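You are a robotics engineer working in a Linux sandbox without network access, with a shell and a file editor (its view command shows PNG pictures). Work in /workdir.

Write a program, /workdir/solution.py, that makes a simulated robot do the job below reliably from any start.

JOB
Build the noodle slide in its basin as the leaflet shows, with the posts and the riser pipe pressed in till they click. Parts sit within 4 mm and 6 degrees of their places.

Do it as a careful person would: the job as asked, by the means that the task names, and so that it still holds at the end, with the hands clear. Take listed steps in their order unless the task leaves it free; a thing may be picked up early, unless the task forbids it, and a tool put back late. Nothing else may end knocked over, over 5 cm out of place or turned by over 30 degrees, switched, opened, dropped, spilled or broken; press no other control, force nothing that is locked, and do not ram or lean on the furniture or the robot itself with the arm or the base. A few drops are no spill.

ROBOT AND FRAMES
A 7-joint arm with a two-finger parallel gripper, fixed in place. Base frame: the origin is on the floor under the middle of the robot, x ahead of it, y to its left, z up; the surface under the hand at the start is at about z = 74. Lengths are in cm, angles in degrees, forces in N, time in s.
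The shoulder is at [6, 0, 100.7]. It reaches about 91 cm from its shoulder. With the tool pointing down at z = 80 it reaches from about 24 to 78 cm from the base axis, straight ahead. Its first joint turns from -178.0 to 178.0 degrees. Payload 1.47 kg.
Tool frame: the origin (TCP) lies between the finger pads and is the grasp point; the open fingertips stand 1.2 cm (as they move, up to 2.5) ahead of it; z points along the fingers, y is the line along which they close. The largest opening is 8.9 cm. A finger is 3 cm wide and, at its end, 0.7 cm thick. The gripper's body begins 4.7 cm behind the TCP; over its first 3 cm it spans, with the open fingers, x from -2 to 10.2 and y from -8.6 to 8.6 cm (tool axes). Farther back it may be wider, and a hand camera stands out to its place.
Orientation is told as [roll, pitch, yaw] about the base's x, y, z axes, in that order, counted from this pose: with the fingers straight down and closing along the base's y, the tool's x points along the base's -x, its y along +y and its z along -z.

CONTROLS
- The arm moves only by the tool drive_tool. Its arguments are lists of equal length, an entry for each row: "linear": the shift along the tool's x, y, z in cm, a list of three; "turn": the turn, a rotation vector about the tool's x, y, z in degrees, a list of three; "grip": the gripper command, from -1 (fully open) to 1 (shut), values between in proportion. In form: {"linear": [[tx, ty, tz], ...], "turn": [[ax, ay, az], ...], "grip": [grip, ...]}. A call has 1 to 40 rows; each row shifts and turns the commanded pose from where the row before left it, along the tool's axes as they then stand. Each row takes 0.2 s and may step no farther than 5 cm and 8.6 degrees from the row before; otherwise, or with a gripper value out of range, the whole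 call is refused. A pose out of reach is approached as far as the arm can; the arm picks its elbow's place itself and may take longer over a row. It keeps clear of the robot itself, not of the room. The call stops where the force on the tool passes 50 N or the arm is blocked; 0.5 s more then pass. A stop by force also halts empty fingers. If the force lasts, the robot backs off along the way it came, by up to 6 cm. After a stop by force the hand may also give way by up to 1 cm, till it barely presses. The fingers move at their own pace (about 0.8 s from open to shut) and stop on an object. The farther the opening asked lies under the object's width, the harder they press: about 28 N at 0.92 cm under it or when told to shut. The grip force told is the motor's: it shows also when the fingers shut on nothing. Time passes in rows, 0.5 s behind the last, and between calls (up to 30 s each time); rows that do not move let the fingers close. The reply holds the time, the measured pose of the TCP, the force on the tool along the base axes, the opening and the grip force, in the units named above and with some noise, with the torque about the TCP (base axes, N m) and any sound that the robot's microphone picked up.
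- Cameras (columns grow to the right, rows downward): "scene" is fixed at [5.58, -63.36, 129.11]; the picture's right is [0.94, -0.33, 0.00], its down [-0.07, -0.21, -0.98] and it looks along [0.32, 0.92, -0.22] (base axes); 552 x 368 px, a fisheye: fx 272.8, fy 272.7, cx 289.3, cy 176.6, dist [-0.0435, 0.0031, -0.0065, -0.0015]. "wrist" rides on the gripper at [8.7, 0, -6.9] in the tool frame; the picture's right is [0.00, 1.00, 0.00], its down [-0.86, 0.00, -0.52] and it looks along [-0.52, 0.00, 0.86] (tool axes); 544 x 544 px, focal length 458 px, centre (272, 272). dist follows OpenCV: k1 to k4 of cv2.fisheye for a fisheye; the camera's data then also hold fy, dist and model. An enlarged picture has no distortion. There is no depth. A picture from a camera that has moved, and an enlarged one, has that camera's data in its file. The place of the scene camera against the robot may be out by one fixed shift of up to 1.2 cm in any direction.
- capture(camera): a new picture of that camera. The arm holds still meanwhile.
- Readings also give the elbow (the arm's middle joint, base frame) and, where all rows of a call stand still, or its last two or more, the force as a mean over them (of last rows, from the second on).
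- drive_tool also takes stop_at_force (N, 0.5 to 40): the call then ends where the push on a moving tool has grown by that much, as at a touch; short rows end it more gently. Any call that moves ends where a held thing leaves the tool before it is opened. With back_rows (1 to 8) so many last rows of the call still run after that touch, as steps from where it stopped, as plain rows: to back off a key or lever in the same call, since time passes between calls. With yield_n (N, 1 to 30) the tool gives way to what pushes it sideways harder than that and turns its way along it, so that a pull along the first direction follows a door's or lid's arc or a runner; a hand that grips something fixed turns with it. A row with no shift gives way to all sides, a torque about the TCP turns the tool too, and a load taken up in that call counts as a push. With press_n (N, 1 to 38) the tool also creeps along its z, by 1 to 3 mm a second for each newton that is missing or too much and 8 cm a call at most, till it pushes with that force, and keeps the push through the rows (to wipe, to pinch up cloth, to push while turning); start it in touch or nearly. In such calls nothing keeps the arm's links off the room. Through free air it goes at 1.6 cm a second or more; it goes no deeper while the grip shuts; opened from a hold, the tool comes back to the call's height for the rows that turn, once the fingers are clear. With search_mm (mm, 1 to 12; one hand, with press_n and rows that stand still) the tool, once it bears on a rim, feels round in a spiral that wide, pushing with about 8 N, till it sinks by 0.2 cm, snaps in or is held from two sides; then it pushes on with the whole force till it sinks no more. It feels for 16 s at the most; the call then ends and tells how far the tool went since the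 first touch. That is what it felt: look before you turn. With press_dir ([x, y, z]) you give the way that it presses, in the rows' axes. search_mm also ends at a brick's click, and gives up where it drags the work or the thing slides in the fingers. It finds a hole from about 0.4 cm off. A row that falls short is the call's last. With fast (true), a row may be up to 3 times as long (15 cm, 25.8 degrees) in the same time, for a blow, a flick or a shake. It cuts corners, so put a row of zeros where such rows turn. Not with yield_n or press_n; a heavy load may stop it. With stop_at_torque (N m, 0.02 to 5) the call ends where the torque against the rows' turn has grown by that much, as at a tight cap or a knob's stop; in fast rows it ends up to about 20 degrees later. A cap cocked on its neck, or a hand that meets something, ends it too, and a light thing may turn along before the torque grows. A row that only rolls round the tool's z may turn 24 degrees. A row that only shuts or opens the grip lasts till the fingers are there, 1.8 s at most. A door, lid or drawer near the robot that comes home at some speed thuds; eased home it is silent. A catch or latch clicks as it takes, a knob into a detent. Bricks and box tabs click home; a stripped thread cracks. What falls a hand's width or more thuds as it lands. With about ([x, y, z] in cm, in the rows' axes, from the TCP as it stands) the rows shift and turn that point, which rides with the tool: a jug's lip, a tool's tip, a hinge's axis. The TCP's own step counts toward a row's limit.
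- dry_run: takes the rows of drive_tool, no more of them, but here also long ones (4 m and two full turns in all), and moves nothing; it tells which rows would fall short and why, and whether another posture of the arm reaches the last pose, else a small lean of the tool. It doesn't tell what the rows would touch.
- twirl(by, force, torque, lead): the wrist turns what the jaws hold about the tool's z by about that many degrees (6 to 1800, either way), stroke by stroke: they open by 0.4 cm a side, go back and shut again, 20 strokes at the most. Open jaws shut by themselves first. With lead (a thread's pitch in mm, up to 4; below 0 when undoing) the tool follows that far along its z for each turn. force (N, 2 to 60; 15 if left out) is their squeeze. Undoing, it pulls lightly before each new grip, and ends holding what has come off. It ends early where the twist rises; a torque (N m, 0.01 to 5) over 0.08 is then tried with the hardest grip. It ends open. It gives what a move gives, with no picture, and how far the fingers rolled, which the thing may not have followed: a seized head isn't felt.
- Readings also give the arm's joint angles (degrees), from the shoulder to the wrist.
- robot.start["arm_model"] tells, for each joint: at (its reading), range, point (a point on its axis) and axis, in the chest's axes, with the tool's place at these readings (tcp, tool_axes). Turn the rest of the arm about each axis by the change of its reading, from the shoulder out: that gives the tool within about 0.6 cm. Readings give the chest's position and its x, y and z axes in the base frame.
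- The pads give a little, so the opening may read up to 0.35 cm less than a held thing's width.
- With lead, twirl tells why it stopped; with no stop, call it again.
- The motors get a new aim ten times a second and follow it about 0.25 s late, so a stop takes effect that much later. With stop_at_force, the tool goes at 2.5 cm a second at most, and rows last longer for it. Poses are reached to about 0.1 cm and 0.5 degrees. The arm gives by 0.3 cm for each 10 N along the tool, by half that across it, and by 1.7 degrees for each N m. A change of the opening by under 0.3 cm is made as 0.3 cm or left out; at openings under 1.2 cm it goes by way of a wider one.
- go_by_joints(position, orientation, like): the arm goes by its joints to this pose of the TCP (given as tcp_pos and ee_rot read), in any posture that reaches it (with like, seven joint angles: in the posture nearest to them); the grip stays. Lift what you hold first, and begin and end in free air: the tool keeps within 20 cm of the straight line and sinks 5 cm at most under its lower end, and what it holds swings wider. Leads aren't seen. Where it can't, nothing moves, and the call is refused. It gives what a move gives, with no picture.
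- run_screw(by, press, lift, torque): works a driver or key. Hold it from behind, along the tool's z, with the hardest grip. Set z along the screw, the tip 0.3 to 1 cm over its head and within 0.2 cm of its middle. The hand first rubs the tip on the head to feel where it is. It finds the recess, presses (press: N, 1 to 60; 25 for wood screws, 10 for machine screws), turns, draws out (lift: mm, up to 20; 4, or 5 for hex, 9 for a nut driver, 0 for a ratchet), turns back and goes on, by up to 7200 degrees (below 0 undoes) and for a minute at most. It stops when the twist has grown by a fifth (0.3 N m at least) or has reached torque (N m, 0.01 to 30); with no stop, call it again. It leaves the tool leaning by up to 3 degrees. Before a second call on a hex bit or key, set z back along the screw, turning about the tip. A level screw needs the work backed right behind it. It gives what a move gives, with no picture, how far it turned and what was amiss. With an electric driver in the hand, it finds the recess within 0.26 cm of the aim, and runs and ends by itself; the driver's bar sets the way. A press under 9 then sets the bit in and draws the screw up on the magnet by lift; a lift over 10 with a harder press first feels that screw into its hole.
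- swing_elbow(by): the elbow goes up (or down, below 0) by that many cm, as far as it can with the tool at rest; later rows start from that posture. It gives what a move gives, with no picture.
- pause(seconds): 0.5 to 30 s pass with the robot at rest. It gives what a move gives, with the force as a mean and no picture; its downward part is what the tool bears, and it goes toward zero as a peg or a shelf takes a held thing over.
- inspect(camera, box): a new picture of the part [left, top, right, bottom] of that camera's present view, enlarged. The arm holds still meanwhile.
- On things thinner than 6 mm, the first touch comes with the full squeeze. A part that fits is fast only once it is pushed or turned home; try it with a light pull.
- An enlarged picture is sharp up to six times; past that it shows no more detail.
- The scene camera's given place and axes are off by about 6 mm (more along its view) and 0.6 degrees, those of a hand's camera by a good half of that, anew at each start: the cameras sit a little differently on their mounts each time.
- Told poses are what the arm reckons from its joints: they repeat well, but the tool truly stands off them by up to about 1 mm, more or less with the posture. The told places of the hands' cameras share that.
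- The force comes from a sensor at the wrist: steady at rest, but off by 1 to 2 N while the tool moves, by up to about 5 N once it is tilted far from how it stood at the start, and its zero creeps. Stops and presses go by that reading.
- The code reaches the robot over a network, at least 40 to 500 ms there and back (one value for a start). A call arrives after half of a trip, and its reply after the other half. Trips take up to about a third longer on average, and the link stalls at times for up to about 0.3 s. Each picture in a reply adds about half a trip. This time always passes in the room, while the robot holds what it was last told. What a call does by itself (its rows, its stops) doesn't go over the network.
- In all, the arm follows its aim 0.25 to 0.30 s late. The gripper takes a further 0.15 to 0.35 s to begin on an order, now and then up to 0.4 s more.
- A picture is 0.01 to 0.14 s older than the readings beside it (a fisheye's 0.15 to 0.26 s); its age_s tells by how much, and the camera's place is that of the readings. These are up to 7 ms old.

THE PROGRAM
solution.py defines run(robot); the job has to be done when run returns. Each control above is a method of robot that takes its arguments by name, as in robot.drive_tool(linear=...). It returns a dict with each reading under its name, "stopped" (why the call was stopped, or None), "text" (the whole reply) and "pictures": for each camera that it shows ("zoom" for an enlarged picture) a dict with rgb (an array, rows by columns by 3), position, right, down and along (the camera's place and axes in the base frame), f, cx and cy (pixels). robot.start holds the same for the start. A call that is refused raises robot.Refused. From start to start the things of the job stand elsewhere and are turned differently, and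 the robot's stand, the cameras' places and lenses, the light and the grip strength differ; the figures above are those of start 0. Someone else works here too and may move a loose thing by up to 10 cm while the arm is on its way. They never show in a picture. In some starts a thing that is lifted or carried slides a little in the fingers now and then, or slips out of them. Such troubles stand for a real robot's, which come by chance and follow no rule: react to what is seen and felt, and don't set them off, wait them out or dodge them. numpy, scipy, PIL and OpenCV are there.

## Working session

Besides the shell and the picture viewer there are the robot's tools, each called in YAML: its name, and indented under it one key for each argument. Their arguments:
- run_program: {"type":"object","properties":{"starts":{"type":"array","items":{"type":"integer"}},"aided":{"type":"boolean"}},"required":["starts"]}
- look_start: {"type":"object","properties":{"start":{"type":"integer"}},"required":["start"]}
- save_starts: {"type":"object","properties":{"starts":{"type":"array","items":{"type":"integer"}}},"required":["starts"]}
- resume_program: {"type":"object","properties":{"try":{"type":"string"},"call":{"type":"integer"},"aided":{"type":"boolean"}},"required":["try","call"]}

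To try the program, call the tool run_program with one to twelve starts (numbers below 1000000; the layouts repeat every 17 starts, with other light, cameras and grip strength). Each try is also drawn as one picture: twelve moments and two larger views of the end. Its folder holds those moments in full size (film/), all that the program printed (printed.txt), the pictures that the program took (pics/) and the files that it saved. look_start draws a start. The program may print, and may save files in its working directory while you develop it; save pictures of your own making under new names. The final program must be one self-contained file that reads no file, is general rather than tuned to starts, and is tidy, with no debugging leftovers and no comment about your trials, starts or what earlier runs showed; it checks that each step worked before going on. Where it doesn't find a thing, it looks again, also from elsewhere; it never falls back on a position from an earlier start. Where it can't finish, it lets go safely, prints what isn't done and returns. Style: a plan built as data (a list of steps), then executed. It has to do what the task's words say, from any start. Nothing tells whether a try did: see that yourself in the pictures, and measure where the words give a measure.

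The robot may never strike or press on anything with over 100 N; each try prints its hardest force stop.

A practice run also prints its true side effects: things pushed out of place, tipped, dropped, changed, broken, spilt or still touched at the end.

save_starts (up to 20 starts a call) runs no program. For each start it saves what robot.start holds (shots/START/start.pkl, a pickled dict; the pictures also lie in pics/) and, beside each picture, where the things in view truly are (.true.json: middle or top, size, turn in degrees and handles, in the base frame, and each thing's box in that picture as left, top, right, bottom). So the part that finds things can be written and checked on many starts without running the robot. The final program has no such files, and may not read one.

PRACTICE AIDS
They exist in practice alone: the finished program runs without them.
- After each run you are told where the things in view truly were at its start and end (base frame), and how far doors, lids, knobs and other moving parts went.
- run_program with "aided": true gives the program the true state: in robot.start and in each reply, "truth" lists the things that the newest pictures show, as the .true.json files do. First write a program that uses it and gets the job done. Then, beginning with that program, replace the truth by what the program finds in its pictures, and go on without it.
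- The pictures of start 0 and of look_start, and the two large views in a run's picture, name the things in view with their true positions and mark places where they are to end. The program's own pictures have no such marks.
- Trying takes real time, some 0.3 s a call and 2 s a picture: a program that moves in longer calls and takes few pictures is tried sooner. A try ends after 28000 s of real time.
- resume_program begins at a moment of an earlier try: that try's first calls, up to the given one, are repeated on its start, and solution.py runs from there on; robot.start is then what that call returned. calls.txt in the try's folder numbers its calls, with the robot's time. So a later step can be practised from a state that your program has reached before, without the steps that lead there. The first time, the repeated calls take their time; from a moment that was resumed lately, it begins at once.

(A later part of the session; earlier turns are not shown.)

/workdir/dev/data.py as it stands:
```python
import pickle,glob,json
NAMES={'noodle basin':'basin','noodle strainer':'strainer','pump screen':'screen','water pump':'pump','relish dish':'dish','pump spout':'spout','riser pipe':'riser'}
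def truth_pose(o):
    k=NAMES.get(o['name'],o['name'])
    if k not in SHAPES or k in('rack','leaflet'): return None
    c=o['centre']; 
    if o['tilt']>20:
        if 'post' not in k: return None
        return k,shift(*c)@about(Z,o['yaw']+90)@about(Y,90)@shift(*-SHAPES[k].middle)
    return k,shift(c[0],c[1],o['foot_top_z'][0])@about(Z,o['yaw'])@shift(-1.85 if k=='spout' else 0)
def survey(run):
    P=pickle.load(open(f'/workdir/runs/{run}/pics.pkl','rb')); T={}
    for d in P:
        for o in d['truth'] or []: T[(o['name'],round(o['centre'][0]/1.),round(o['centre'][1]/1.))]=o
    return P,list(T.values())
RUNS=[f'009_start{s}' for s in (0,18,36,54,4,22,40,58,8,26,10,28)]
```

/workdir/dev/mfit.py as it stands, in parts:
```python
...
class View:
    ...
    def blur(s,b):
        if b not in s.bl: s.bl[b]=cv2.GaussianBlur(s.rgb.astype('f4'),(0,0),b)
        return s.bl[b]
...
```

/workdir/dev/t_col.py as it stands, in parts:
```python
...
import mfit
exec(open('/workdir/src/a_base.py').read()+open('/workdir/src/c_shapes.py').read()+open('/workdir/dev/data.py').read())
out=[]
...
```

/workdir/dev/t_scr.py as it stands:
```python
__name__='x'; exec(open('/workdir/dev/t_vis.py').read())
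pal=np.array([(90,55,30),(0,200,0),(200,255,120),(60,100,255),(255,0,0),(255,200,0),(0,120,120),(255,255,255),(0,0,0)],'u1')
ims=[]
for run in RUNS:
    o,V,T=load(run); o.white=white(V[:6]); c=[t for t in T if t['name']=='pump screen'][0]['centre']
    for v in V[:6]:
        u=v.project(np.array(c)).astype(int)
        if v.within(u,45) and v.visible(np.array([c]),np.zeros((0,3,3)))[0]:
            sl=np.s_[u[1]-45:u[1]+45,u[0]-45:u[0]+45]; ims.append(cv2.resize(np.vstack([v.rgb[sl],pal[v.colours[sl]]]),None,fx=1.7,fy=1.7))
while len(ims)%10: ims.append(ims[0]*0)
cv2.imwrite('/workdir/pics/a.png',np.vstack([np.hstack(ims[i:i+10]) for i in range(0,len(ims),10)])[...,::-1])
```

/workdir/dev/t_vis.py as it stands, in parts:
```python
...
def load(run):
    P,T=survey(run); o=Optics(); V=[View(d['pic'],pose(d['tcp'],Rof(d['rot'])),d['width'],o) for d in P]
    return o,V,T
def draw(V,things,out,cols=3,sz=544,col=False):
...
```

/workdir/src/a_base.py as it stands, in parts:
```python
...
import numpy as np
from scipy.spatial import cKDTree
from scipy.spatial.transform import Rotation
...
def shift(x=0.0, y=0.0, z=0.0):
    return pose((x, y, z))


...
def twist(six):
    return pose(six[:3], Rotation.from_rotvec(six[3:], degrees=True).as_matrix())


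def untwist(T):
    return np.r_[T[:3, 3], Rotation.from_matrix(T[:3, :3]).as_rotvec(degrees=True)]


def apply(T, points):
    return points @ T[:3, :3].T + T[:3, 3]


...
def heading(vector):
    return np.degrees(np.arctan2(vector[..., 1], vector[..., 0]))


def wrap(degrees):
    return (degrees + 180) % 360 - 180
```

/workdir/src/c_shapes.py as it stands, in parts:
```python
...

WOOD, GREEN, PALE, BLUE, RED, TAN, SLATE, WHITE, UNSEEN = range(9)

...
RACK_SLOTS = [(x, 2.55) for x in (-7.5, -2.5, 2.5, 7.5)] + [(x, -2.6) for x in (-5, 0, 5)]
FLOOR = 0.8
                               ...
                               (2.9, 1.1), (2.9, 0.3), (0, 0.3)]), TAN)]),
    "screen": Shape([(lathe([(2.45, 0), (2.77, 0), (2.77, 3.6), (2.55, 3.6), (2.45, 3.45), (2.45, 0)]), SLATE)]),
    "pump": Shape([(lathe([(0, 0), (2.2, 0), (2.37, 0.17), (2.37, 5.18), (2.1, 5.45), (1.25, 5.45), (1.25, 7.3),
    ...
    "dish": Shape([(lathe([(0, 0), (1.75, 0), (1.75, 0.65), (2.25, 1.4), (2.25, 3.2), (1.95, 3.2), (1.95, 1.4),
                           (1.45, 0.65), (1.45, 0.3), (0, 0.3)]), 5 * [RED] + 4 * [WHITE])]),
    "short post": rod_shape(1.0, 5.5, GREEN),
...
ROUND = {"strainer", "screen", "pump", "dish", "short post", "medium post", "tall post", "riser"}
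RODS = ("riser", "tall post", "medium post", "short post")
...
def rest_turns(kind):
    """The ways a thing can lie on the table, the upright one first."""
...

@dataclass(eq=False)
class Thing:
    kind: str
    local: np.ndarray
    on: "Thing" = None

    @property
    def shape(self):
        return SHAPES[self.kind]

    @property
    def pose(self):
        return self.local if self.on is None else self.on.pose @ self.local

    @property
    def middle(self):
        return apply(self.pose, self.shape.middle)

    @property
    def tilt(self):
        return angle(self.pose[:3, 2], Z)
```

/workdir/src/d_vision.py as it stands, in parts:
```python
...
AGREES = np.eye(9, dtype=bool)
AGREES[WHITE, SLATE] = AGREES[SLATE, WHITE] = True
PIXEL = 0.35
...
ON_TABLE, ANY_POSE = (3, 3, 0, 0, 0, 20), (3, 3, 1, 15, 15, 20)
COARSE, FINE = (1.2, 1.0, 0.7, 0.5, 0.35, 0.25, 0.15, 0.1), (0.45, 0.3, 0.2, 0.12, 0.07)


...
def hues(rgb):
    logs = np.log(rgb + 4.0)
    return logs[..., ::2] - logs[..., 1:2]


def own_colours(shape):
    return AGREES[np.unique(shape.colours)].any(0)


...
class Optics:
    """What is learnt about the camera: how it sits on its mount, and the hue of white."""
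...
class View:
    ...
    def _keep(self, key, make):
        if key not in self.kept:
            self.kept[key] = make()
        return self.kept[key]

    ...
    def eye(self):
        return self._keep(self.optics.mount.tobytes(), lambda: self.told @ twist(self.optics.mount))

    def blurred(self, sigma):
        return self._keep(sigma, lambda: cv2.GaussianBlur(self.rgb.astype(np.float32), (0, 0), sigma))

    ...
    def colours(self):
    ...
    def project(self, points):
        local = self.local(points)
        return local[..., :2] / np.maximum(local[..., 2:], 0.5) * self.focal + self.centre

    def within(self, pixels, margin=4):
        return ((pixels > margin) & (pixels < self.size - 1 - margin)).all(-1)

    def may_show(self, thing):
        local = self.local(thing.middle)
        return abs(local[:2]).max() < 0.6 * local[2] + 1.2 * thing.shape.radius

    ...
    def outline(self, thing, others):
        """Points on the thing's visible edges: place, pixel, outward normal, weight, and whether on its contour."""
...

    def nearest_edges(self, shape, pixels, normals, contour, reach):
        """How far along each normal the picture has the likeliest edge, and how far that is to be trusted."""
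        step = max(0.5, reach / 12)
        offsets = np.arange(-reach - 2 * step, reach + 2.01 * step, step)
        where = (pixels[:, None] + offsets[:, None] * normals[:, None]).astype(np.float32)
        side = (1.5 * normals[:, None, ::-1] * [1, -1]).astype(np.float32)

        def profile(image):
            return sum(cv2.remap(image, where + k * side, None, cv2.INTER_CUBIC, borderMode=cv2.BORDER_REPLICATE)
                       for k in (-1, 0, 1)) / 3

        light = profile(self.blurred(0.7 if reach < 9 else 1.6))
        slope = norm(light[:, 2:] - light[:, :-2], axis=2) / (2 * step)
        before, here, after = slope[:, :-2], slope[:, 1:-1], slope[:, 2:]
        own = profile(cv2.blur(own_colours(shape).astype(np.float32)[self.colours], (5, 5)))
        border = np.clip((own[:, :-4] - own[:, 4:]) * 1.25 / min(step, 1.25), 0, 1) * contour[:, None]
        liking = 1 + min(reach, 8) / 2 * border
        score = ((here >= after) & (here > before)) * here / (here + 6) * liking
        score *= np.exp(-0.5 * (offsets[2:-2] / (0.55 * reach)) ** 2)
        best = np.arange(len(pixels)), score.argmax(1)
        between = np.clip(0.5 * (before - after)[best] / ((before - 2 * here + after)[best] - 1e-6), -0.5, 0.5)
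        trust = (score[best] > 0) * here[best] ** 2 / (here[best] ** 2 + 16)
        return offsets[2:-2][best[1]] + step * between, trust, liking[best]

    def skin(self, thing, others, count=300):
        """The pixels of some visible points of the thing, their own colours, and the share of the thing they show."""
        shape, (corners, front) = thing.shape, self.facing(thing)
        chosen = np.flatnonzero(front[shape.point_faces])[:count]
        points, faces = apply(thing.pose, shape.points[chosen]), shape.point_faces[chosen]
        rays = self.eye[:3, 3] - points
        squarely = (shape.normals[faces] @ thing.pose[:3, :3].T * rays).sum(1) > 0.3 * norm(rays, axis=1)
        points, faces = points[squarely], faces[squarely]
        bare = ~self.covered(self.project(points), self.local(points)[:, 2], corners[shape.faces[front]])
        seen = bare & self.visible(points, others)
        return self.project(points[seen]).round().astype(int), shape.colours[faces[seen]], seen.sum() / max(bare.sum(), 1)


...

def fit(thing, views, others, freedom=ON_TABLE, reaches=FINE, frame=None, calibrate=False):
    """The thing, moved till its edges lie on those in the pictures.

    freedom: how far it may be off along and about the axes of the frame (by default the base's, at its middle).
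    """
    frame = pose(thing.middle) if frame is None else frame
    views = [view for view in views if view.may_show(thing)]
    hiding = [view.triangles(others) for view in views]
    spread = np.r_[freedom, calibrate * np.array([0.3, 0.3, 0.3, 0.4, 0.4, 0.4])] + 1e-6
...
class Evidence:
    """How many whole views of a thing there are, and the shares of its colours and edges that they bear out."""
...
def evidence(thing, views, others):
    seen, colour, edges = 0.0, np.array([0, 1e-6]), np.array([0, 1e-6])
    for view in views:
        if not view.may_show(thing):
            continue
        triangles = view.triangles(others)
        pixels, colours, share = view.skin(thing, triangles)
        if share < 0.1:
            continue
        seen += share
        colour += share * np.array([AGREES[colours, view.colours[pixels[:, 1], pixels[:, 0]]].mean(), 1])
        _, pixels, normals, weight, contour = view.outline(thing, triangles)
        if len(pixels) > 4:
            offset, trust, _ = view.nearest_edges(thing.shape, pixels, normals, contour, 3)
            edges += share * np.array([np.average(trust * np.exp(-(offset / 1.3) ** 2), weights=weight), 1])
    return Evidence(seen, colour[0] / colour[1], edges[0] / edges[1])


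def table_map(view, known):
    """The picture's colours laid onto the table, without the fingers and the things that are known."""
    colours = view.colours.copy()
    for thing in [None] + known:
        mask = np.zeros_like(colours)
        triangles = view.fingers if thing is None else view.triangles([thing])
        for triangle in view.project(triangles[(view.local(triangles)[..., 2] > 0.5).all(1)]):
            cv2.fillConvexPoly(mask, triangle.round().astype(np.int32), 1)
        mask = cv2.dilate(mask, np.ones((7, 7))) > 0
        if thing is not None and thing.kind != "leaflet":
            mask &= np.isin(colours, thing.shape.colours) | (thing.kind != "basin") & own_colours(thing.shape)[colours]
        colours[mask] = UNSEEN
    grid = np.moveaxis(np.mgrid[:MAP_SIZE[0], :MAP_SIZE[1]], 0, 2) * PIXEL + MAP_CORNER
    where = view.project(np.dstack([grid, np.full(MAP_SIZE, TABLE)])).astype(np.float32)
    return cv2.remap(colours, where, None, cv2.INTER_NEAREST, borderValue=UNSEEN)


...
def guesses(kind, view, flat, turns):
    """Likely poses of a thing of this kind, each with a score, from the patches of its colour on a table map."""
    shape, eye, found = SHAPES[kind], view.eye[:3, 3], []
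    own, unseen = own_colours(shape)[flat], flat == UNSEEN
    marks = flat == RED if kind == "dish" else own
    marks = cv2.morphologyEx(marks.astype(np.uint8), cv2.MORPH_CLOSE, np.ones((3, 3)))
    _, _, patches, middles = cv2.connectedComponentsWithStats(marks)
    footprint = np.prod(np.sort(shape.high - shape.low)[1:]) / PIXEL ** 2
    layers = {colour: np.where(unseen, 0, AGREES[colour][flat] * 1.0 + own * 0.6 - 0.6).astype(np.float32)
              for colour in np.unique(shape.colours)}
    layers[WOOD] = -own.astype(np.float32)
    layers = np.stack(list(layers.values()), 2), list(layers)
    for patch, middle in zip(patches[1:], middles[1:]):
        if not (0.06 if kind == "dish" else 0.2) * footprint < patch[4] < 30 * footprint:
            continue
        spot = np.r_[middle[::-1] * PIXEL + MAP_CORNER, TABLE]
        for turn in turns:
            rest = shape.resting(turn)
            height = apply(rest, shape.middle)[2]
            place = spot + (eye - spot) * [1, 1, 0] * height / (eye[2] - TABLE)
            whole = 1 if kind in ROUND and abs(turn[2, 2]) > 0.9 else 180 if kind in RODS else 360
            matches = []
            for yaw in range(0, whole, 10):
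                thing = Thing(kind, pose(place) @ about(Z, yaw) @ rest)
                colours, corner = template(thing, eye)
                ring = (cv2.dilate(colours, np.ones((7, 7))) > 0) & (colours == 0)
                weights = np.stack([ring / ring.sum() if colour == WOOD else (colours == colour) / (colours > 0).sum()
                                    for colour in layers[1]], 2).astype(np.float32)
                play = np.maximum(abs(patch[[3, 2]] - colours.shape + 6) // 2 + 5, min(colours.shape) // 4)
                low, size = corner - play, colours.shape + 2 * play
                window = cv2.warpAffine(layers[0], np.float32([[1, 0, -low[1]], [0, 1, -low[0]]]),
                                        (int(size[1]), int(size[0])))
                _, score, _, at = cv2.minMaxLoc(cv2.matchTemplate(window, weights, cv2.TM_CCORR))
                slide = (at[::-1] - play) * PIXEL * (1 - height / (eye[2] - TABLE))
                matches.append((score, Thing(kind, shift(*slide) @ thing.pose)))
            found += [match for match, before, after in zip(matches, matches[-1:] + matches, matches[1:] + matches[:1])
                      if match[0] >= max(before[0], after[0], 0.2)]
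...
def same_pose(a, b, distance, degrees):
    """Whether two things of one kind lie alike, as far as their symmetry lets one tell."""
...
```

View /workdir/pics/a.png

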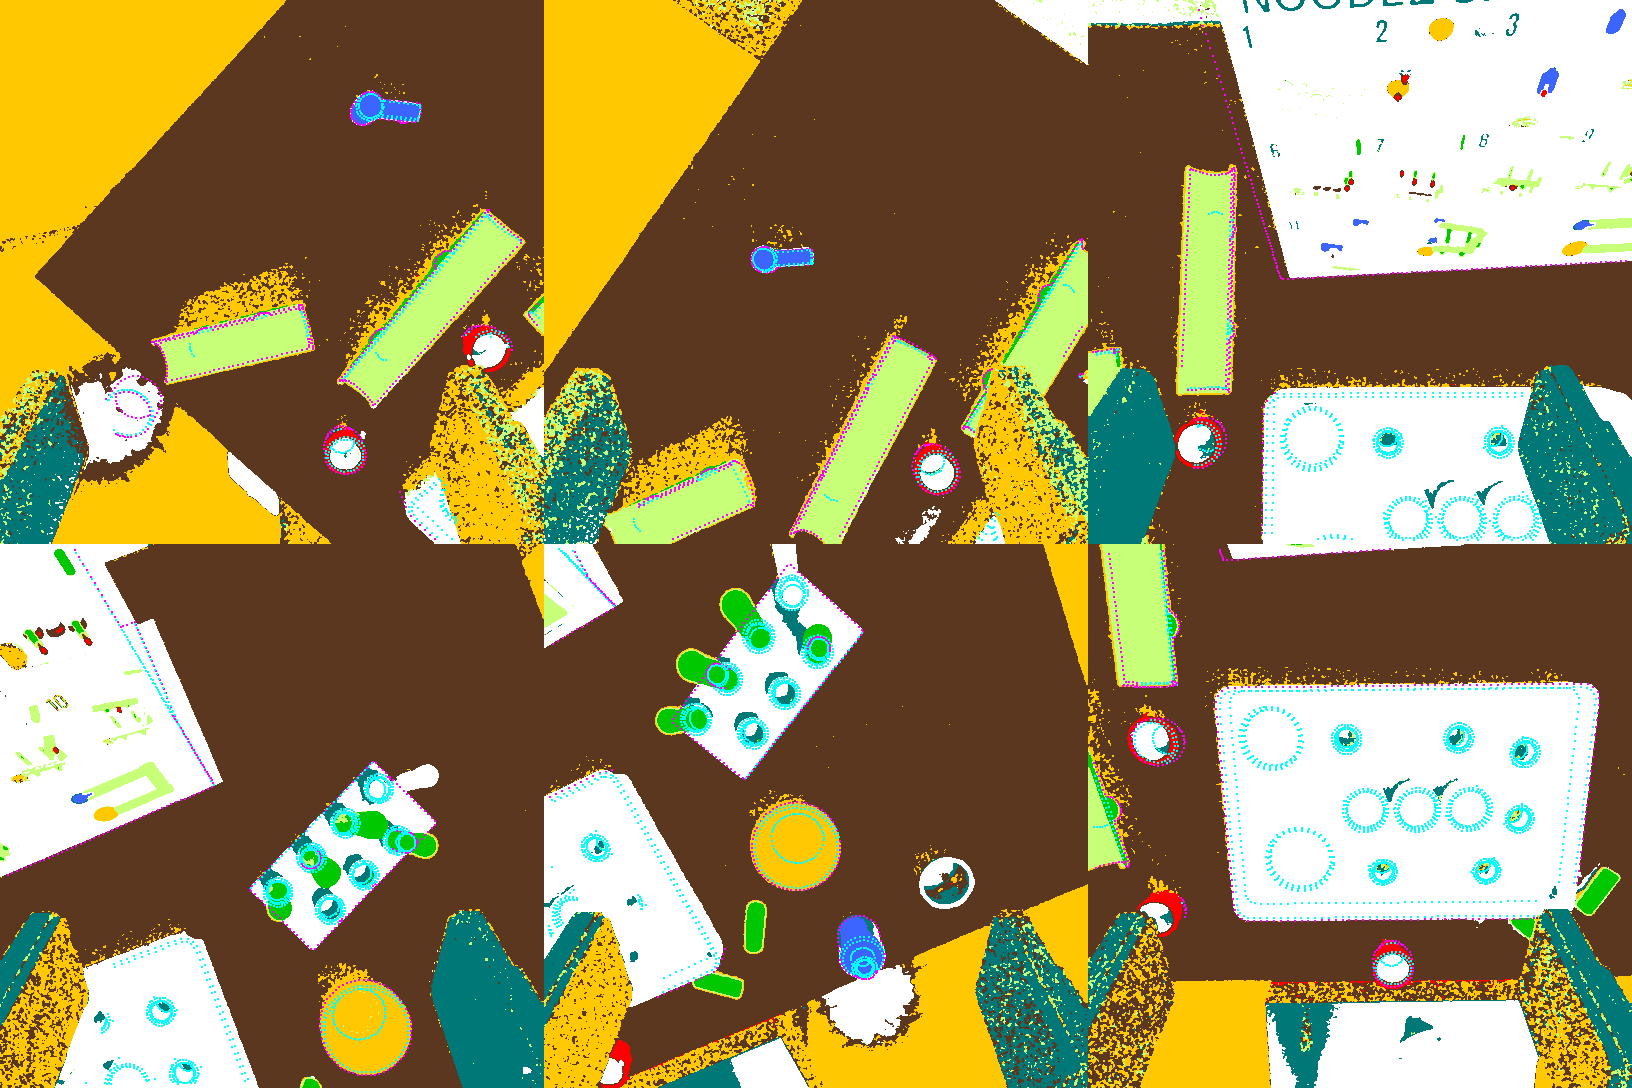

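```bash
cd /workdir && sed -i 's/on: "Thing" = None/on: object = None/' src/c_shapes.py && python dev/t_scr.py && echo ok
```

```text
ok
```

View /workdir/pics/a.png

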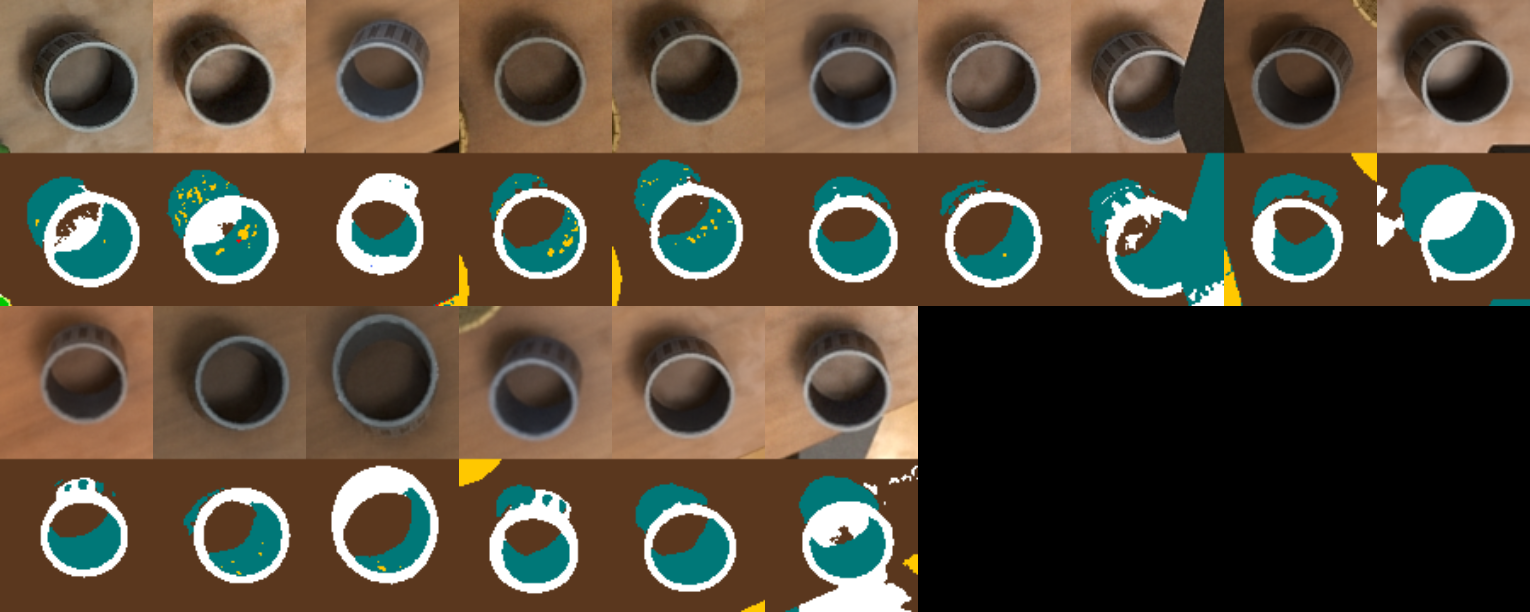

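```bash
cd /workdir && python - <<'E'
import re
s=open('src/c_shapes.py').read()
s=s.replace("WOOD, GREEN, PALE, BLUE, RED, TAN, SLATE, WHITE, UNSEEN = range(9)","WOOD, GREEN, PALE, BLUE, RED, TAN, GREY, DARK, UNSEEN = range(9)")
s=s.replace("(2.55, 3.6), (2.45, 3.45), (2.45, 0)]), SLATE)]),","(2.45, 3.6), (2.45, 0)]),\n                      [GREY, DARK, GREY, DARK])]),")
s=s.replace("4 * [WHITE]","4 * [DARK]").replace("SLATE","GREY").replace("WHITE","GREY")
open('src/c_shapes.py','w').write(s)
s=open('src/d_vision.py').read()
s=s.replace("AGREES[WHITE, SLATE] = AGREES[SLATE, WHITE] = True","AGREES[DARK, GREY] = True").replace("SLATE","DARK").replace("WHITE","GREY")
s=s.replace("COARSE, FINE = (1.2, 1.0, 0.7, 0.5, 0.35, 0.25, 0.15, 0.1), (0.45, 0.3, 0.2, 0.12, 0.07)\n","")
a=s.index("    def nearest_edges"); b=s.index("    def skin")
s=s[:a]+'''    def edge_profiles(self, shape, pixels, normals, contour, offsets):
        """Along each normal: the picture's slope, and how much a place looks like the shape's contour."""
        step = offsets[1] - offsets[0]
        offsets = np.r_[offsets[0] - step, offsets, offsets[-1] + step]
        where = (pixels[:, None] + offsets[:, None] * normals[:, None]).astype(np.float32)
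        side = (1.5 * normals[:, None, ::-1] * [1, -1]).astype(np.float32)

        def slope(image):
            line = sum(cv2.remap(image, where + k * side, None, cv2.INTER_CUBIC, borderMode=cv2.BORDER_REPLICATE)
                       for k in (-1, 0, 1))
            return (line[:, :-2] - line[:, 2:]) / (6 * step)

        own = self._keep((shape, self.optics.white),
                         lambda: cv2.blur(own_colours(shape).astype(np.float32)[self.colours], (5, 5)))
        return (norm(slope(self.blurred(max(0.7, round(step, 1)))), axis=2),
                np.clip(5 * slope(own), 0, 1) * contour[:, None])

    def nearest_edges(self, shape, pixels, normals, contour, reach):
        """How far along each normal the picture has its nearest clear edge, and how far that is to be trusted."""
        offsets = np.arange(-reach - 0.5, reach + 0.6, 0.5)
        slope, border = self.edge_profiles(shape, pixels, normals, contour, offsets)
        before, here, after = slope[:, :-2], slope[:, 1:-1], slope[:, 2:]
        score = ((here >= after) & (here > before)) * here / (here + 6) * (1 + border[:, 1:-1])
        best = np.arange(len(pixels)), (score * np.exp(-0.5 * (offsets[1:-1] / (0.55 * reach)) ** 2)).argmax(1)
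        between = np.clip(0.5 * (before - after)[best] / ((before - 2 * here + after)[best] - 1e-6), -0.5, 0.5)
        return offsets[1:-1][best[1]] + 0.5 * between, (score[best] > 0) * here[best] ** 2 / (here[best] ** 2 + 16)

'''+s[b:]
a=s.index("def fit("); b=s.index("@dataclass\nclass Evidence")
s=s[:a]+'''def best_jump(slopes, tables, weights, spread, so_far, reach):
    """The change of pose, by random search, that lays most outline points on strong edges."""
    random, row = np.random.default_rng(0), np.arange(len(tables))
    best = np.zeros((1, 6))
    for count, width in ((2000, 0.55), (600, 0.25), (400, 0.12), (300, 0.06)):
        tried = np.r_[best, best[random.integers(len(best), size=count)]
                      + random.normal(size=(count, 6)) * np.minimum(reach, 2 * spread) * width]
        column = np.clip(tried @ slopes.T + tables.shape[1] / 2, 0, tables.shape[1] - 1).astype(int)
        doubt = 0.004 * np.minimum(((tried + so_far) / spread) ** 2, 9).sum(1)
        best = tried[np.argsort(doubt - tables[row, column] @ weights / weights.sum())[:10]]
    return best[0]


def fit(thing, views, others, freedom=ON_TABLE, search=(), frame=None, calibrate=False):
    """A copy of the thing, moved till its edges lie on those in the pictures.

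    freedom: how far it may be off along and about the axes of the frame (by default the base's, at its middle).
    search: the widths of the coarse searches that come before the fine fit.
    calibrate: let the camera's mount move too.
    """
    frame = pose(thing.middle) if frame is None else frame
    views = [view for view in views if view.may_show(thing)]
    hiding = [view.triangles(others) for view in views]
    spread = np.r_[freedom, calibrate * np.array([0.3, 0.3, 0.3, 0.4, 0.4, 0.4])] + 1e-6
    moved, start = np.zeros(6), thing.pose
    thing = Thing(thing.kind, start)
    fine = [(0, pixels) for pixels in ((9, 7, 5, 4, 3, 2, 1.5, 1.5) if calibrate else (3, 2, 1.5))]
    for reach, span in [(reach, 0) for reach in search] + fine:
        rows = []
        for view, triangles in zip(views, hiding):
            points, pixels, normals, weight, contour = view.outline(thing, triangles)
            if len(points) < 5:
                continue
            local = view.local(points)
            pull = view.focal / local[:, 2:] * np.c_[normals, -(normals * local[:, :2]).sum(1) / local[:, 2]]
            framed = pull @ view.eye[:3, :3].T @ frame[:3, :3]
            slopes = np.c_[framed, np.radians(np.cross(apply(inv(frame), points) - moved[:3], framed)),
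                           -pull, -np.radians(np.cross(local, pull))]
            if reach:
                step = max(0.6, reach * view.focal / np.median(local[:, 2]) / 14)
                slope, border = view.edge_profiles(thing.shape, pixels, normals, contour, step * np.arange(-20, 21))
                table = slope / (slope + 8) * (1 + border)
                table[:, [0, -1]] = table.mean(1, keepdims=True)
                rows.append((slopes[:, :6] / step, table, weight))
            else:
                offset, trust = view.nearest_edges(thing.shape, pixels, normals, contour, span)
                rows.append((slopes, offset, weight * trust))
        if not rows:
            break
        slopes, found, weights = map(np.concatenate, zip(*rows))
        if reach:
            some = slice(None, None, len(slopes) // 600 + 1)
            change = best_jump(slopes[some], found[some], weights[some], spread[:6], moved,
                               np.repeat([reach, min(25, np.degrees(reach / thing.shape.radius))], 3))
        else:
            so_far, scale, change = np.r_[moved, views[0].optics.mount], max(0.4, span / 4), np.zeros(12)
            for _ in range(6):
                weighted = slopes.T * weights / (1 + ((found - slopes @ change) / scale) ** 2) / 1.2 ** 2
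                change = np.linalg.solve(weighted @ slopes + np.diag(spread ** -2),
                                         weighted @ found - (spread > 1e-5) * so_far / spread ** 2)
            if calibrate:
                views[0].optics.mount = views[0].optics.mount + change[6:]
        moved = np.r_[moved[:3] + change[:3], untwist(twist(change[:6]) @ twist(moved))[3:]]
        thing.local = frame @ twist(moved) @ inv(frame) @ start
    return thing


'''+s[b:]
s=s.replace("offset, trust, _ = view.nearest_edges","offset, trust = view.nearest_edges")
s=s.replace("""        colour += share * np.array([AGREES[colours, view.colours[pixels[:, 1], pixels[:, 0]]].mean(), 1])
""","""        right = AGREES[colours, view.colours[pixels[:, 1], pixels[:, 0]]]
        colour += share * np.array([np.average(right, weights=np.bincount(colours)[colours] ** -0.5), 1])
""")
s=s.replace("""            mask &= np.isin(colours, thing.shape.colours) | (thing.kind != "basin") & own_colours(thing.shape)[colours]
""","""            mask &= own_colours(thing.shape)[colours]
""")
s=s.replace("""    marks = flat == RED if kind == "dish" else own
""","""    marks = own & ~np.isin(flat, (DARK, GREY) if kind == "dish" else DARK)
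""").replace("""(0.06 if kind == "dish" else 0.2)""","""(0.06 if kind in ("dish", "screen") else 0.2)""")
s=s.replace("""                weights = np.stack([ring / ring.sum() if colour == WOOD else (colours == colour) / (colours > 0).sum()
                                    for colour in layers[1]], 2).astype(np.float32)
""","""                shares = np.sqrt(np.bincount(colours[colours > 0], minlength=UNSEEN) + 1e-9)
                weights = np.stack([ring / ring.sum() if colour == WOOD else
                                    (colours == colour) / (shares[colour] * shares.sum())
                                    for colour in layers[1]], 2).astype(np.float32)
""")
s=s.replace("layers[WOOD] = -own.astype(np.float32)","layers[WOOD] = -(own & (flat != DARK)).astype(np.float32)")
s=s.replace("for yaw in range(0, whole, 10):","for yaw in range(-50, 60, 10) if kind == \"leaflet\" else range(0, whole, 10):")
open('src/d_vision.py','w').write(s)
E
cat > src/e_world.py <<'E'

# ---------------------------------------------------------------- what is known of the table

COUNTS = {"basin": 1, "leaflet": 1, "rack": 1, "long chute": 2, "short chute": 1, "strainer": 1, "pump": 1,
          "spout": 1, "dish": 3, "screen": 1, "riser": 1, "tall post": 2, "medium post": 2, "short post": 2}
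BELIEVABLE = 0.36


class World:
    """The things found so far, and the means to find the rest in pictures."""

    def __init__(self):
        self.things, self.optics = [], Optics()

    def all(self, kind):
        return [thing for thing in self.things if thing.kind == kind]

    def one(self, kind):
        return next(iter(self.all(kind)), None)

    def others(self, thing):
        return [other for other in self.things if other is not thing]

    def missing(self):
        return [kind for kind, count in COUNTS.items() if len(self.all(kind)) < count]

    def balance_white(self, views):
        """Takes white from the basin or, before that is found, from the lightest pixels."""
        basin = self.one("basin")
        if basin:
            spots = [(view, view.skin(basin, view.triangles(self.others(basin)))[0]) for view in views]
            rgb = np.concatenate([view.rgb[pixels[:, 1], pixels[:, 0]] for view, pixels in spots])
        else:
            rgb = np.concatenate([view.rgb[::4, ::4].reshape(-1, 3) for view in views])
            rgb = rgb[rgb.min(1) >= np.percentile(rgb.min(1), 94)]
        self.optics.white = tuple(np.median(hues(rgb[rgb.max(1) <= max(245, np.median(rgb.max(1)))]), 0))

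    def overlaps(self, thing):
        """Whether the thing would be in the place of a known one."""
        points = apply(thing.pose, thing.shape.cloud)
        near = [apply(other.pose, other.shape.cloud) for other in self.things
                if norm(other.middle - thing.middle) < other.shape.radius + thing.shape.radius]
        return bool(near) and (cKDTree(np.concatenate(near)).query(points, distance_upper_bound=0.5)[0] < 0.5).mean() > 0.4

    def best_match(self, kind, views, turns):
        """The best fitting new thing of this kind in these views, with its evidence."""
        found = [guess for view in views for guess in guesses(kind, view, table_map(view, self.things), turns)]
        starts = []
        for score, thing in sorted(found, key=lambda guess: -guess[0]):
            if len(starts) < 6 and thing.middle[0] > 19 and not any(same_pose(thing, s, 2, 25) for s in starts):
                starts.append(thing)
        fits = [fit(thing, views, self.things, search=(1.2, 0.5)) for thing in starts]
        rated = [(thing, evidence(thing, views, self.things)) for thing in fits if not self.overlaps(thing)]
        return max((pair for pair in rated if pair[1].seen > 0.35), key=lambda pair: pair[1].score,
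                   default=(None, Evidence(0, 0, 0)))

    def find_in_rack(self, views):
        rack = self.one("rack")
        for kind in RODS:
            while len(self.all(kind)) < COUNTS[kind]:
                free = [Thing(kind, shift(*slot, FLOOR), rack) for slot in RACK_SLOTS]
                free = [rod for rod in free if all(norm((rod.middle - thing.middle)[:2]) > 2
                                                   for thing in self.things if thing.on is rack)]
                fits = [fit(rod, views, self.things, (0.1, 0.1, 0, 2, 2, 0), (0.3,), rod.pose) for rod in free]
                rated = [(evidence(rod, views, self.things), rod) for rod in fits]
                for e,r in rated: DEBUG and print('   slot',kind,r.middle.round(1),f'{e.seen:.1f} {e.colour:.2f} {e.edges:.2f}')
                rated = [(proof.score, rod) for proof, rod in rated if proof.seen > 0.3 and proof.colour > 0.8]
                score, rod = max(rated, key=lambda pair: pair[0], default=(0, None))
                if score < BELIEVABLE:
                    break
                self.things.append(Thing(kind, inv(rack.pose) @ rod.pose, rack))

    def find(self, views, kinds):
        """Adds what these views show of the missing things."""
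        for kind in kinds:
            turns = rest_turns(kind)
            if kind in RODS and self.one("rack"):
                self.find_in_rack(views)
            while kind in self.missing():
                thing, proof = self.best_match(kind, views, turns)
                DEBUG and print(kind,thing and thing.middle.round(1),thing and round(thing.tilt),thing and heading(thing.pose[:3,0]).round(),f'{proof.seen:.1f} {proof.colour:.2f} {proof.edges:.2f}')
                if proof.score < BELIEVABLE:
                    break
                self.things.append(thing)

E
cat > dev/t_all.py <<'E'
__name__='x'; exec(open('/workdir/dev/t_vis.py').read()); exec(compile(open('/workdir/src/e_world.py').read(),'e_world','exec'))
DEBUG=len(sys.argv)==2
for i in sys.argv[1:]:
    t0=time.time(); o,V,T=load(RUNS[int(i)]); W=World(); W.optics=o; W.balance_white(V[:6]); W.find(V[:6],['basin']); W.balance_white(V[6:])
    b=W.one('basin'); b.local=fit(b,V[5:],[],calibrate=True).local; t1=time.time()
    W.find(V,W.missing()); out=[]
    for t in W.things:
        e=evidence(t,V,W.others(t)); c=[x for x in T if NAMES.get(x['name'],x['name'])==t.kind]; d=''
        if c:
            x=min(c,key=lambda x:norm(x['centre']-t.middle)); dd=norm((x['centre']-t.middle)[:2]); d=f'{dd:.2f}' 
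            if t.kind not in ROUND: d+=f'/{wrap(heading(t.pose[:3,0])-x["yaw"]):.0f}'
        out.append(f'{t.kind.split()[0][:2]}{t.kind.split()[-1][:2]} {d} ({e.colour*100:.0f},{e.edges*100:.0f})')
    print(i,f'{t1-t0:.0f}+{time.time()-t1:.0f}s',o.mount.round(2),'MISSING',W.missing(),'\n  ',' | '.join(out))
    if DEBUG: draw(V[:6],W.things,'/workdir/pics/a.png')
E
python dev/t_all.py 1
```

```text
basin [41.7  5.5 76.1] 0 -90.0 1.9 0.95 0.71
leaflet [76.3  0.8 87.4] 0 3.0 1.0 0.85 0.62
rack [ 55.3 -30.   75.4] 0 -65.0 2.3 0.74 0.58
long chute [46.5 38.4 76.7] 0 -172.0 2.3 0.88 0.66
long chute [65.4 29.1 76.7] 0 0.0 2.3 0.84 0.68
short chute [30.3 50.1 76.6] 0 150.0 1.8 0.89 0.67
strainer [ 38.7 -25.5  76.2] 0 -3.0 2.7 0.95 0.66
pump [ 25.2 -26.8  77.7] 0 -1.0 1.0 0.85 0.84
spout [57.6 55.5 75.8] 0 -52.0 2.0 0.93 0.63
dish [23.1  6.4 75.6] 0 3.0 4.0 0.82 0.58
dish [48.9 30.  75.6] 0 1.0 4.3 0.71 0.51
screen [ 28.3 -38.   75.8] 0 -0.0 1.0 0.97 0.82
   slot riser [ 54.4 -22.1  83.2] 2.0 0.14 0.39
   slot riser [ 56.5 -26.8  83.2] 2.0 0.22 0.40
   slot riser [ 58.5 -31.3  83.2] 2.0 0.11 0.44
   slot riser [ 60.8 -35.7  83.2] 1.0 0.94 0.84
   slot riser [ 50.9 -26.4  83.2] 2.0 0.50 0.32
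   slot riser [ 52.6 -31.3  83.2] 2.0 0.41 0.38
   slot riser [ 55.  -35.7  83.2] 2.0 0.36 0.31
   slot tall post [ 54.6 -22.   82.3] 2.0 0.35 0.38
   slot tall post [ 56.6 -26.7  82.3] 2.0 0.93 0.63
   slot tall post [ 58.7 -31.2  82.3] 2.0 0.93 0.69
   slot tall post [ 50.8 -26.5  82.3] 2.0 0.00 0.32
   slot tall post [ 52.6 -31.4  82.3] 2.0 0.00 0.43
   slot tall post [ 55.  -35.6  82.3] 2.0 0.51 0.39
   slot tall post [ 54.6 -22.   82.3] 2.0 0.35 0.38
   slot tall post [ 56.6 -26.7  82.3] 2.0 0.93 0.63
   slot tall post [ 50.8 -26.5  82.3] 2.0 0.00 0.32
   slot tall post [ 52.6 -31.4  82.3] 2.0 0.00 0.43
   slot tall post [ 55.  -35.6  82.3] 2.0 0.51 0.39
   slot medium post [ 54.5 -22.1  80. ] 2.0 0.90 0.66
   slot medium post [ 50.9 -26.3  80. ] 2.0 0.00 0.37
   slot medium post [ 52.9 -31.2  80. ] 2.0 0.00 0.45
   slot medium post [ 55.  -35.6  80. ] 2.0 0.90 0.66
   slot medium post [ 50.9 -26.3  80. ] 2.0 0.00 0.37
   slot medium post [ 52.9 -31.2  80. ] 2.0 0.00 0.45
   slot medium post [ 55.  -35.6  80. ] 2.0 0.90 0.66
   slot short post [ 50.8 -26.8  77.5] 2.0 0.01 0.46
   slot short post [ 53.  -31.   77.5] 2.0 0.01 0.48
   slot short post [ 50.8 -26.8  77.5] 2.0 0.01 0.46
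   slot short post [ 53.  -31.   77.5] 2.0 0.01 0.48
   slot short post [ 50.8 -26.8  77.5] 2.0 0.01 0.46
   slot short post [ 53.  -31.   77.5] 2.0 0.01 0.48
   slot short post [ 50.8 -26.8  77.5] 2.0 0.01 0.46
   slot short post [ 53.  -31.   77.5] 2.0 0.01 0.48
short post [26.8 -9.9 75. ] 90 -10.0 2.5 0.82 0.62
short post [ 31.5 -16.8  75. ] 90 51.0 2.5 0.73 0.65
1 4+18s [ 0.1  -0.33  0.05 -0.28  0.14  0.65] MISSING ['dish'] 
   baba 0.31/-1 (96,63) | lele  (85,62) | rara  (91,65) | loch 0.38/-0 (88,66) | loch 0.32/-1 (84,68) | shch 0.40/0 (89,67) | stst 0.35 (95,66) | pupu 0.48 (85,84) | spsp 0.18/-1 (93,63) | didi 0.41 (82,58) | scsc 0.40 (97,82) | riri  (94,84) | tapo 4.99 (93,69) | tapo 0.22 (93,63) | mepo 0.31 (90,66) | mepo 0.21 (90,66) | shpo 0.22 (82,62) | shpo 0.43 (73,65)
```

```bash
cd /workdir && python - <<'E'
s=open('src/d_vision.py').read()
s=s.replace("((9, 7, 5, 4, 3, 2, 1.5, 1.5) if calibrate else (3, 2, 1.5))","(3, 2, 1.5) * (1 + calibrate)")
open('src/d_vision.py','w').write(s)
s=open('src/a_base.py').read()
s=s.replace("from scipy.spatial import cKDTree","from scipy.optimize import least_squares\nfrom scipy.spatial import cKDTree")
open('src/a_base.py','w').write(s)
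s=open('src/e_world.py').read()
s=s.replace('''    def overlaps(self''','''    def calibrate(self, views):
        """Finds how the camera sits on its mount from views of the basin from several sides."""
        basin, sightings = self.one("basin"), []
        points = basin.shape.points[:60]
        for view in views:
            alone = fit(basin, [view], [], ANY_POSE, (1.2, 0.6, 0.3))
            pixels = view.project(apply(alone.pose, points))
            sightings.append((view, view.within(pixels), pixels))

        def placed(x):
            return basin.local @ twist([x[6], x[7], 0, 0, 0, x[8]])

        def misses(x):
            self.optics.mount = x[:6].copy()
            return np.concatenate([(view.project(apply(placed(x), points)) - pixels)[seen].ravel()
                                   for view, seen, pixels in sightings] + [2 * x[:6]])

        best = least_squares(misses, np.zeros(9), loss="soft_l1").x
        self.optics.mount, basin.local = best[:6], placed(best)
        basin.local = fit(basin, views, [], calibrate=True).local
        return evidence(basin, views, [])

    def overlaps(self''')
s=s.replace("                for e,r in rated: DEBUG and print('   slot',kind,r.middle.round(1),f'{e.seen:.1f} {e.colour:.2f} {e.edges:.2f}')\n","")
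open('src/e_world.py','w').write(s)
s=open('dev/t_all.py').read()
s=s.replace("b=W.one('basin'); b.local=fit(b,V[5:],[],calibrate=True).local;","W.calibrate(V[5:]);")
open('dev/t_all.py','w').write(s)
E
(python dev/t_all.py 0 1 2 3 4 5 > /tmp/o1 &  python dev/t_all.py 6 7 8 9 10 11 > /tmp/o2; wait); cat /tmp/o1 /tmp/o2
```

```text
0 6+23s [-0.15 -0.23 -0.08  0.12 -0.2   0.12] MISSING [] 
   baba 0.09/-0 (97,78) | lele  (87,90) | rara  (85,68) | loch 0.17/-0 (88,88) | loch 0.32/-0 (89,52) | shch 0.06/0 (86,70) | stst 0.09 (98,71) | pupu 0.10 (95,74) | spsp 0.15/-1 (97,65) | didi 0.19 (89,75) | didi 0.09 (86,69) | didi 0.03 (84,68) | scsc 0.12 (100,89) | riri  (96,89) | tapo 5.07 (100,78) | tapo 0.13 (100,69) | mepo 0.16 (100,75) | mepo 0.16 (96,71) | shpo 0.10 (92,76) | shpo 0.20 (87,78)
1 6+24s [ 0.38 -0.27  0.08 -0.23  0.18  0.37] MISSING [] 
   baba 0.02/-0 (96,77) | lele  (85,63) | rara  (92,69) | loch 0.17/0 (92,66) | loch 0.10/0 (89,65) | shch 0.17/0 (89,78) | stst 0.02 (99,73) | pupu 0.10 (83,83) | spsp 0.09/-1 (95,71) | didi 0.10 (88,74) | didi 0.16 (84,70) | didi 0.10 (84,64) | scsc 0.07 (98,82) | riri  (95,85) | tapo 5.11 (93,72) | tapo 0.11 (88,74) | mepo 0.06 (92,77) | mepo 0.07 (89,76) | shpo 0.14 (87,76) | shpo 0.06 (89,71)
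2 6+29s [ 0.32  0.68 -0.34  0.04  0.08  0.31] MISSING ['rack', 'screen', 'riser'] 
   baba 0.24/0 (95,73) | lele  (85,77) | loch 0.04/1 (91,75) | loch 0.13/1 (88,66) | shch 0.50/-0 (100,54) | stst 0.22 (99,69) | pupu 0.11 (94,87) | spsp 0.26/-0 (96,63) | didi 0.17 (84,76) | didi 0.21 (88,70) | didi 0.31 (85,56) | tapo 4.90 (88,64) | tapo 0.29 (87,56) | mepo 0.27 (90,59) | mepo 0.36 (86,55) | shpo 0.18 (85,73) | shpo 0.12 (87,58)
3 6+33s [-0.26 -0.09 -0.79 -0.32  0.21 -0.24] MISSING ['leaflet', 'rack', 'medium post', 'short post'] 
   baba 0.18/0 (96,72) | loch 0.72/1 (90,77) | loch 0.11/1 (85,62) | shch 0.30/0 (100,72) | stst 0.16 (99,65) | pupu 0.14 (84,65) | spsp 0.25/-1 (97,61) | didi 0.34 (83,75) | didi 0.42 (83,69) | didi 0.33 (77,71) | scsc 0.12 (97,73) | riri 42.61 (97,56) | tapo 0.10 (100,61) | tapo 0.07 (94,63) | mepo 0.24 (99,66)
4 6+30s [-0.26  0.02 -0.75  0.08 -0.38  0.14] MISSING ['leaflet'] 
   baba 0.18/0 (96,74) | rara  (98,37) | loch 0.14/-0 (91,72) | loch 0.69/-0 (90,60) | shch 0.28/-0 (100,82) | stst 0.13 (98,72) | pupu 0.17 (95,76) | spsp 0.17/-1 (95,72) | didi 0.17 (88,70) | didi 0.20 (90,66) | didi 0.20 (76,70) | scsc 0.12 (96,89) | riri  (85,59) | tapo 0.16 (94,63) | tapo 0.15 (97,54) | mepo 0.47 (76,66) | mepo 0.14 (85,58) | shpo 0.20 (91,78) | shpo 0.16 (85,72)
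5 6+24s [ 0.14 -0.37  0.88 -0.23  0.24  0.14] MISSING ['screen'] 
   baba 0.10/-0 (97,76) | lele  (82,76) | rara  (90,68) | loch 0.19/-1 (93,74) | loch 0.25/-1 (87,63) | shch 0.11/-0 (95,76) | stst 0.14 (100,75) | pupu 0.06 (92,81) | spsp 0.17/1 (97,69) | didi 0.13 (80,77) | didi 0.10 (78,74) | didi 0.14 (84,69) | riri  (89,80) | tapo 5.00 (93,74) | tapo 0.09 (99,69) | mepo 0.05 (98,72) | mepo 0.07 (94,73) | shpo 0.13 (91,90) | shpo 0.12 (91,82)
6 5+26s [ 0.11  0.01  0.13 -0.13 -0.07  0.18] MISSING ['screen'] 
   baba 0.15/0 (94,78) | lele  (85,83) | rara  (86,66) | loch 0.19/0 (90,86) | loch 0.13/0 (89,74) | shch 0.21/-0 (96,77) | stst 0.18 (99,79) | pupu 0.16 (96,85) | spsp 0.13/-0 (96,71) | didi 0.21 (92,67) | didi 0.12 (79,71) | didi 0.25 (80,61) | riri  (100,85) | tapo 0.17 (91,77) | tapo 5.18 (94,70) | mepo 0.14 (100,72) | mepo 0.09 (95,67) | shpo 0.13 (92,76) | shpo 0.14 (91,72)
7 6+29s [-0.24  0.39 -0.74 -0.26 -0.17 -0.21] MISSING ['rack'] 
   baba 0.11/0 (96,71) | lele  (83,69) | loch 0.08/-0 (90,61) | loch 0.36/0 (91,52) | shch 0.32/0 (97,55) | stst 0.07 (100,68) | pupu 0.13 (97,64) | spsp 0.13/1 (99,63) | didi 0.06 (82,76) | didi 0.13 (78,71) | didi 0.03 (88,60) | scsc 0.10 (81,89) | riri 0.10 (100,54) | tapo 0.18 (90,51) | tapo 0.14 (95,52) | mepo 0.34 (82,61) | mepo 0.17 (85,52) | shpo 0.10 (94,84) | shpo 0.02 (92,74)
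8 5+31s [-0.27 -0.26  0.44 -0.38  0.1  -0.41] MISSING ['screen'] 
   baba 0.03/0 (95,72) | lele  (83,64) | rara  (87,58) | loch 0.11/179 (84,63) | loch 0.25/1 (86,60) | shch 0.13/-0 (95,73) | stst 0.16 (99,66) | pupu 0.16 (90,55) | spsp 0.14/1 (86,56) | didi 0.06 (87,61) | didi 0.00 (83,63) | didi 0.22 (83,62) | riri  (100,65) | tapo 4.96 (100,69) | tapo 0.07 (100,65) | mepo 0.02 (93,69) | mepo 0.02 (95,50) | shpo 0.11 (88,77) | shpo 0.12 (92,69)
9 5+25s [-0.51 -0.34  0.32 -0.17  0.35 -0.4 ] MISSING [] 
   baba 0.05/0 (95,66) | lele  (85,53) | rara  (90,58) | loch 0.17/0 (90,70) | loch 0.10/0 (88,58) | shch 0.21/179 (99,47) | stst 0.09 (99,69) | pupu 0.04 (94,80) | spsp 0.09/-0 (98,60) | didi 0.23 (85,59) | didi 0.10 (81,58) | didi 0.07 (84,54) | scsc 0.09 (91,71) | riri  (91,65) | tapo 0.06 (98,64) | tapo 0.01 (99,57) | mepo 0.03 (91,67) | mepo 0.14 (99,58) | shpo 0.07 (95,71) | shpo 0.07 (93,68)
10 6+26s [ 0.02 -0.11  0.26  0.09  0.26 -0.31] MISSING ['screen'] 
   baba 0.07/0 (97,71) | lele  (83,76) | rara  (88,58) | loch 0.22/0 (90,68) | loch 0.09/1 (86,63) | shch 0.28/-176 (98,57) | stst 0.14 (99,70) | pupu 0.22 (97,65) | spsp 0.06/1 (98,66) | didi 0.18 (88,67) | didi 0.11 (82,63) | didi 0.29 (82,63) | riri  (92,59) | tapo 0.03 (98,65) | tapo 0.07 (90,64) | mepo 0.19 (96,66) | mepo 0.06 (90,67) | shpo 0.07 (90,63) | shpo 0.36 (85,57)
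11 5+31s [-0.18  0.04  0.05 -0.29  0.05  0.12] MISSING ['rack', 'screen'] 
   baba 0.01/-0 (97,73) | lele  (79,56) | loch 0.06/0 (88,69) | loch 11.48/6 (75,74) | shch 7.02/-6 (94,53) | stst 0.01 (99,79) | pupu 0.08 (93,82) | spsp 0.07/1 (95,72) | didi 0.07 (85,75) | didi 0.01 (85,70) | didi 0.01 (90,64) | riri  (94,61) | tapo 0.34 (94,53) | tapo 4.68 (92,55) | mepo 0.29 (85,56) | mepo 0.21 (79,60) | shpo 0.07 (89,76) | shpo 0.42 (76,57)
```

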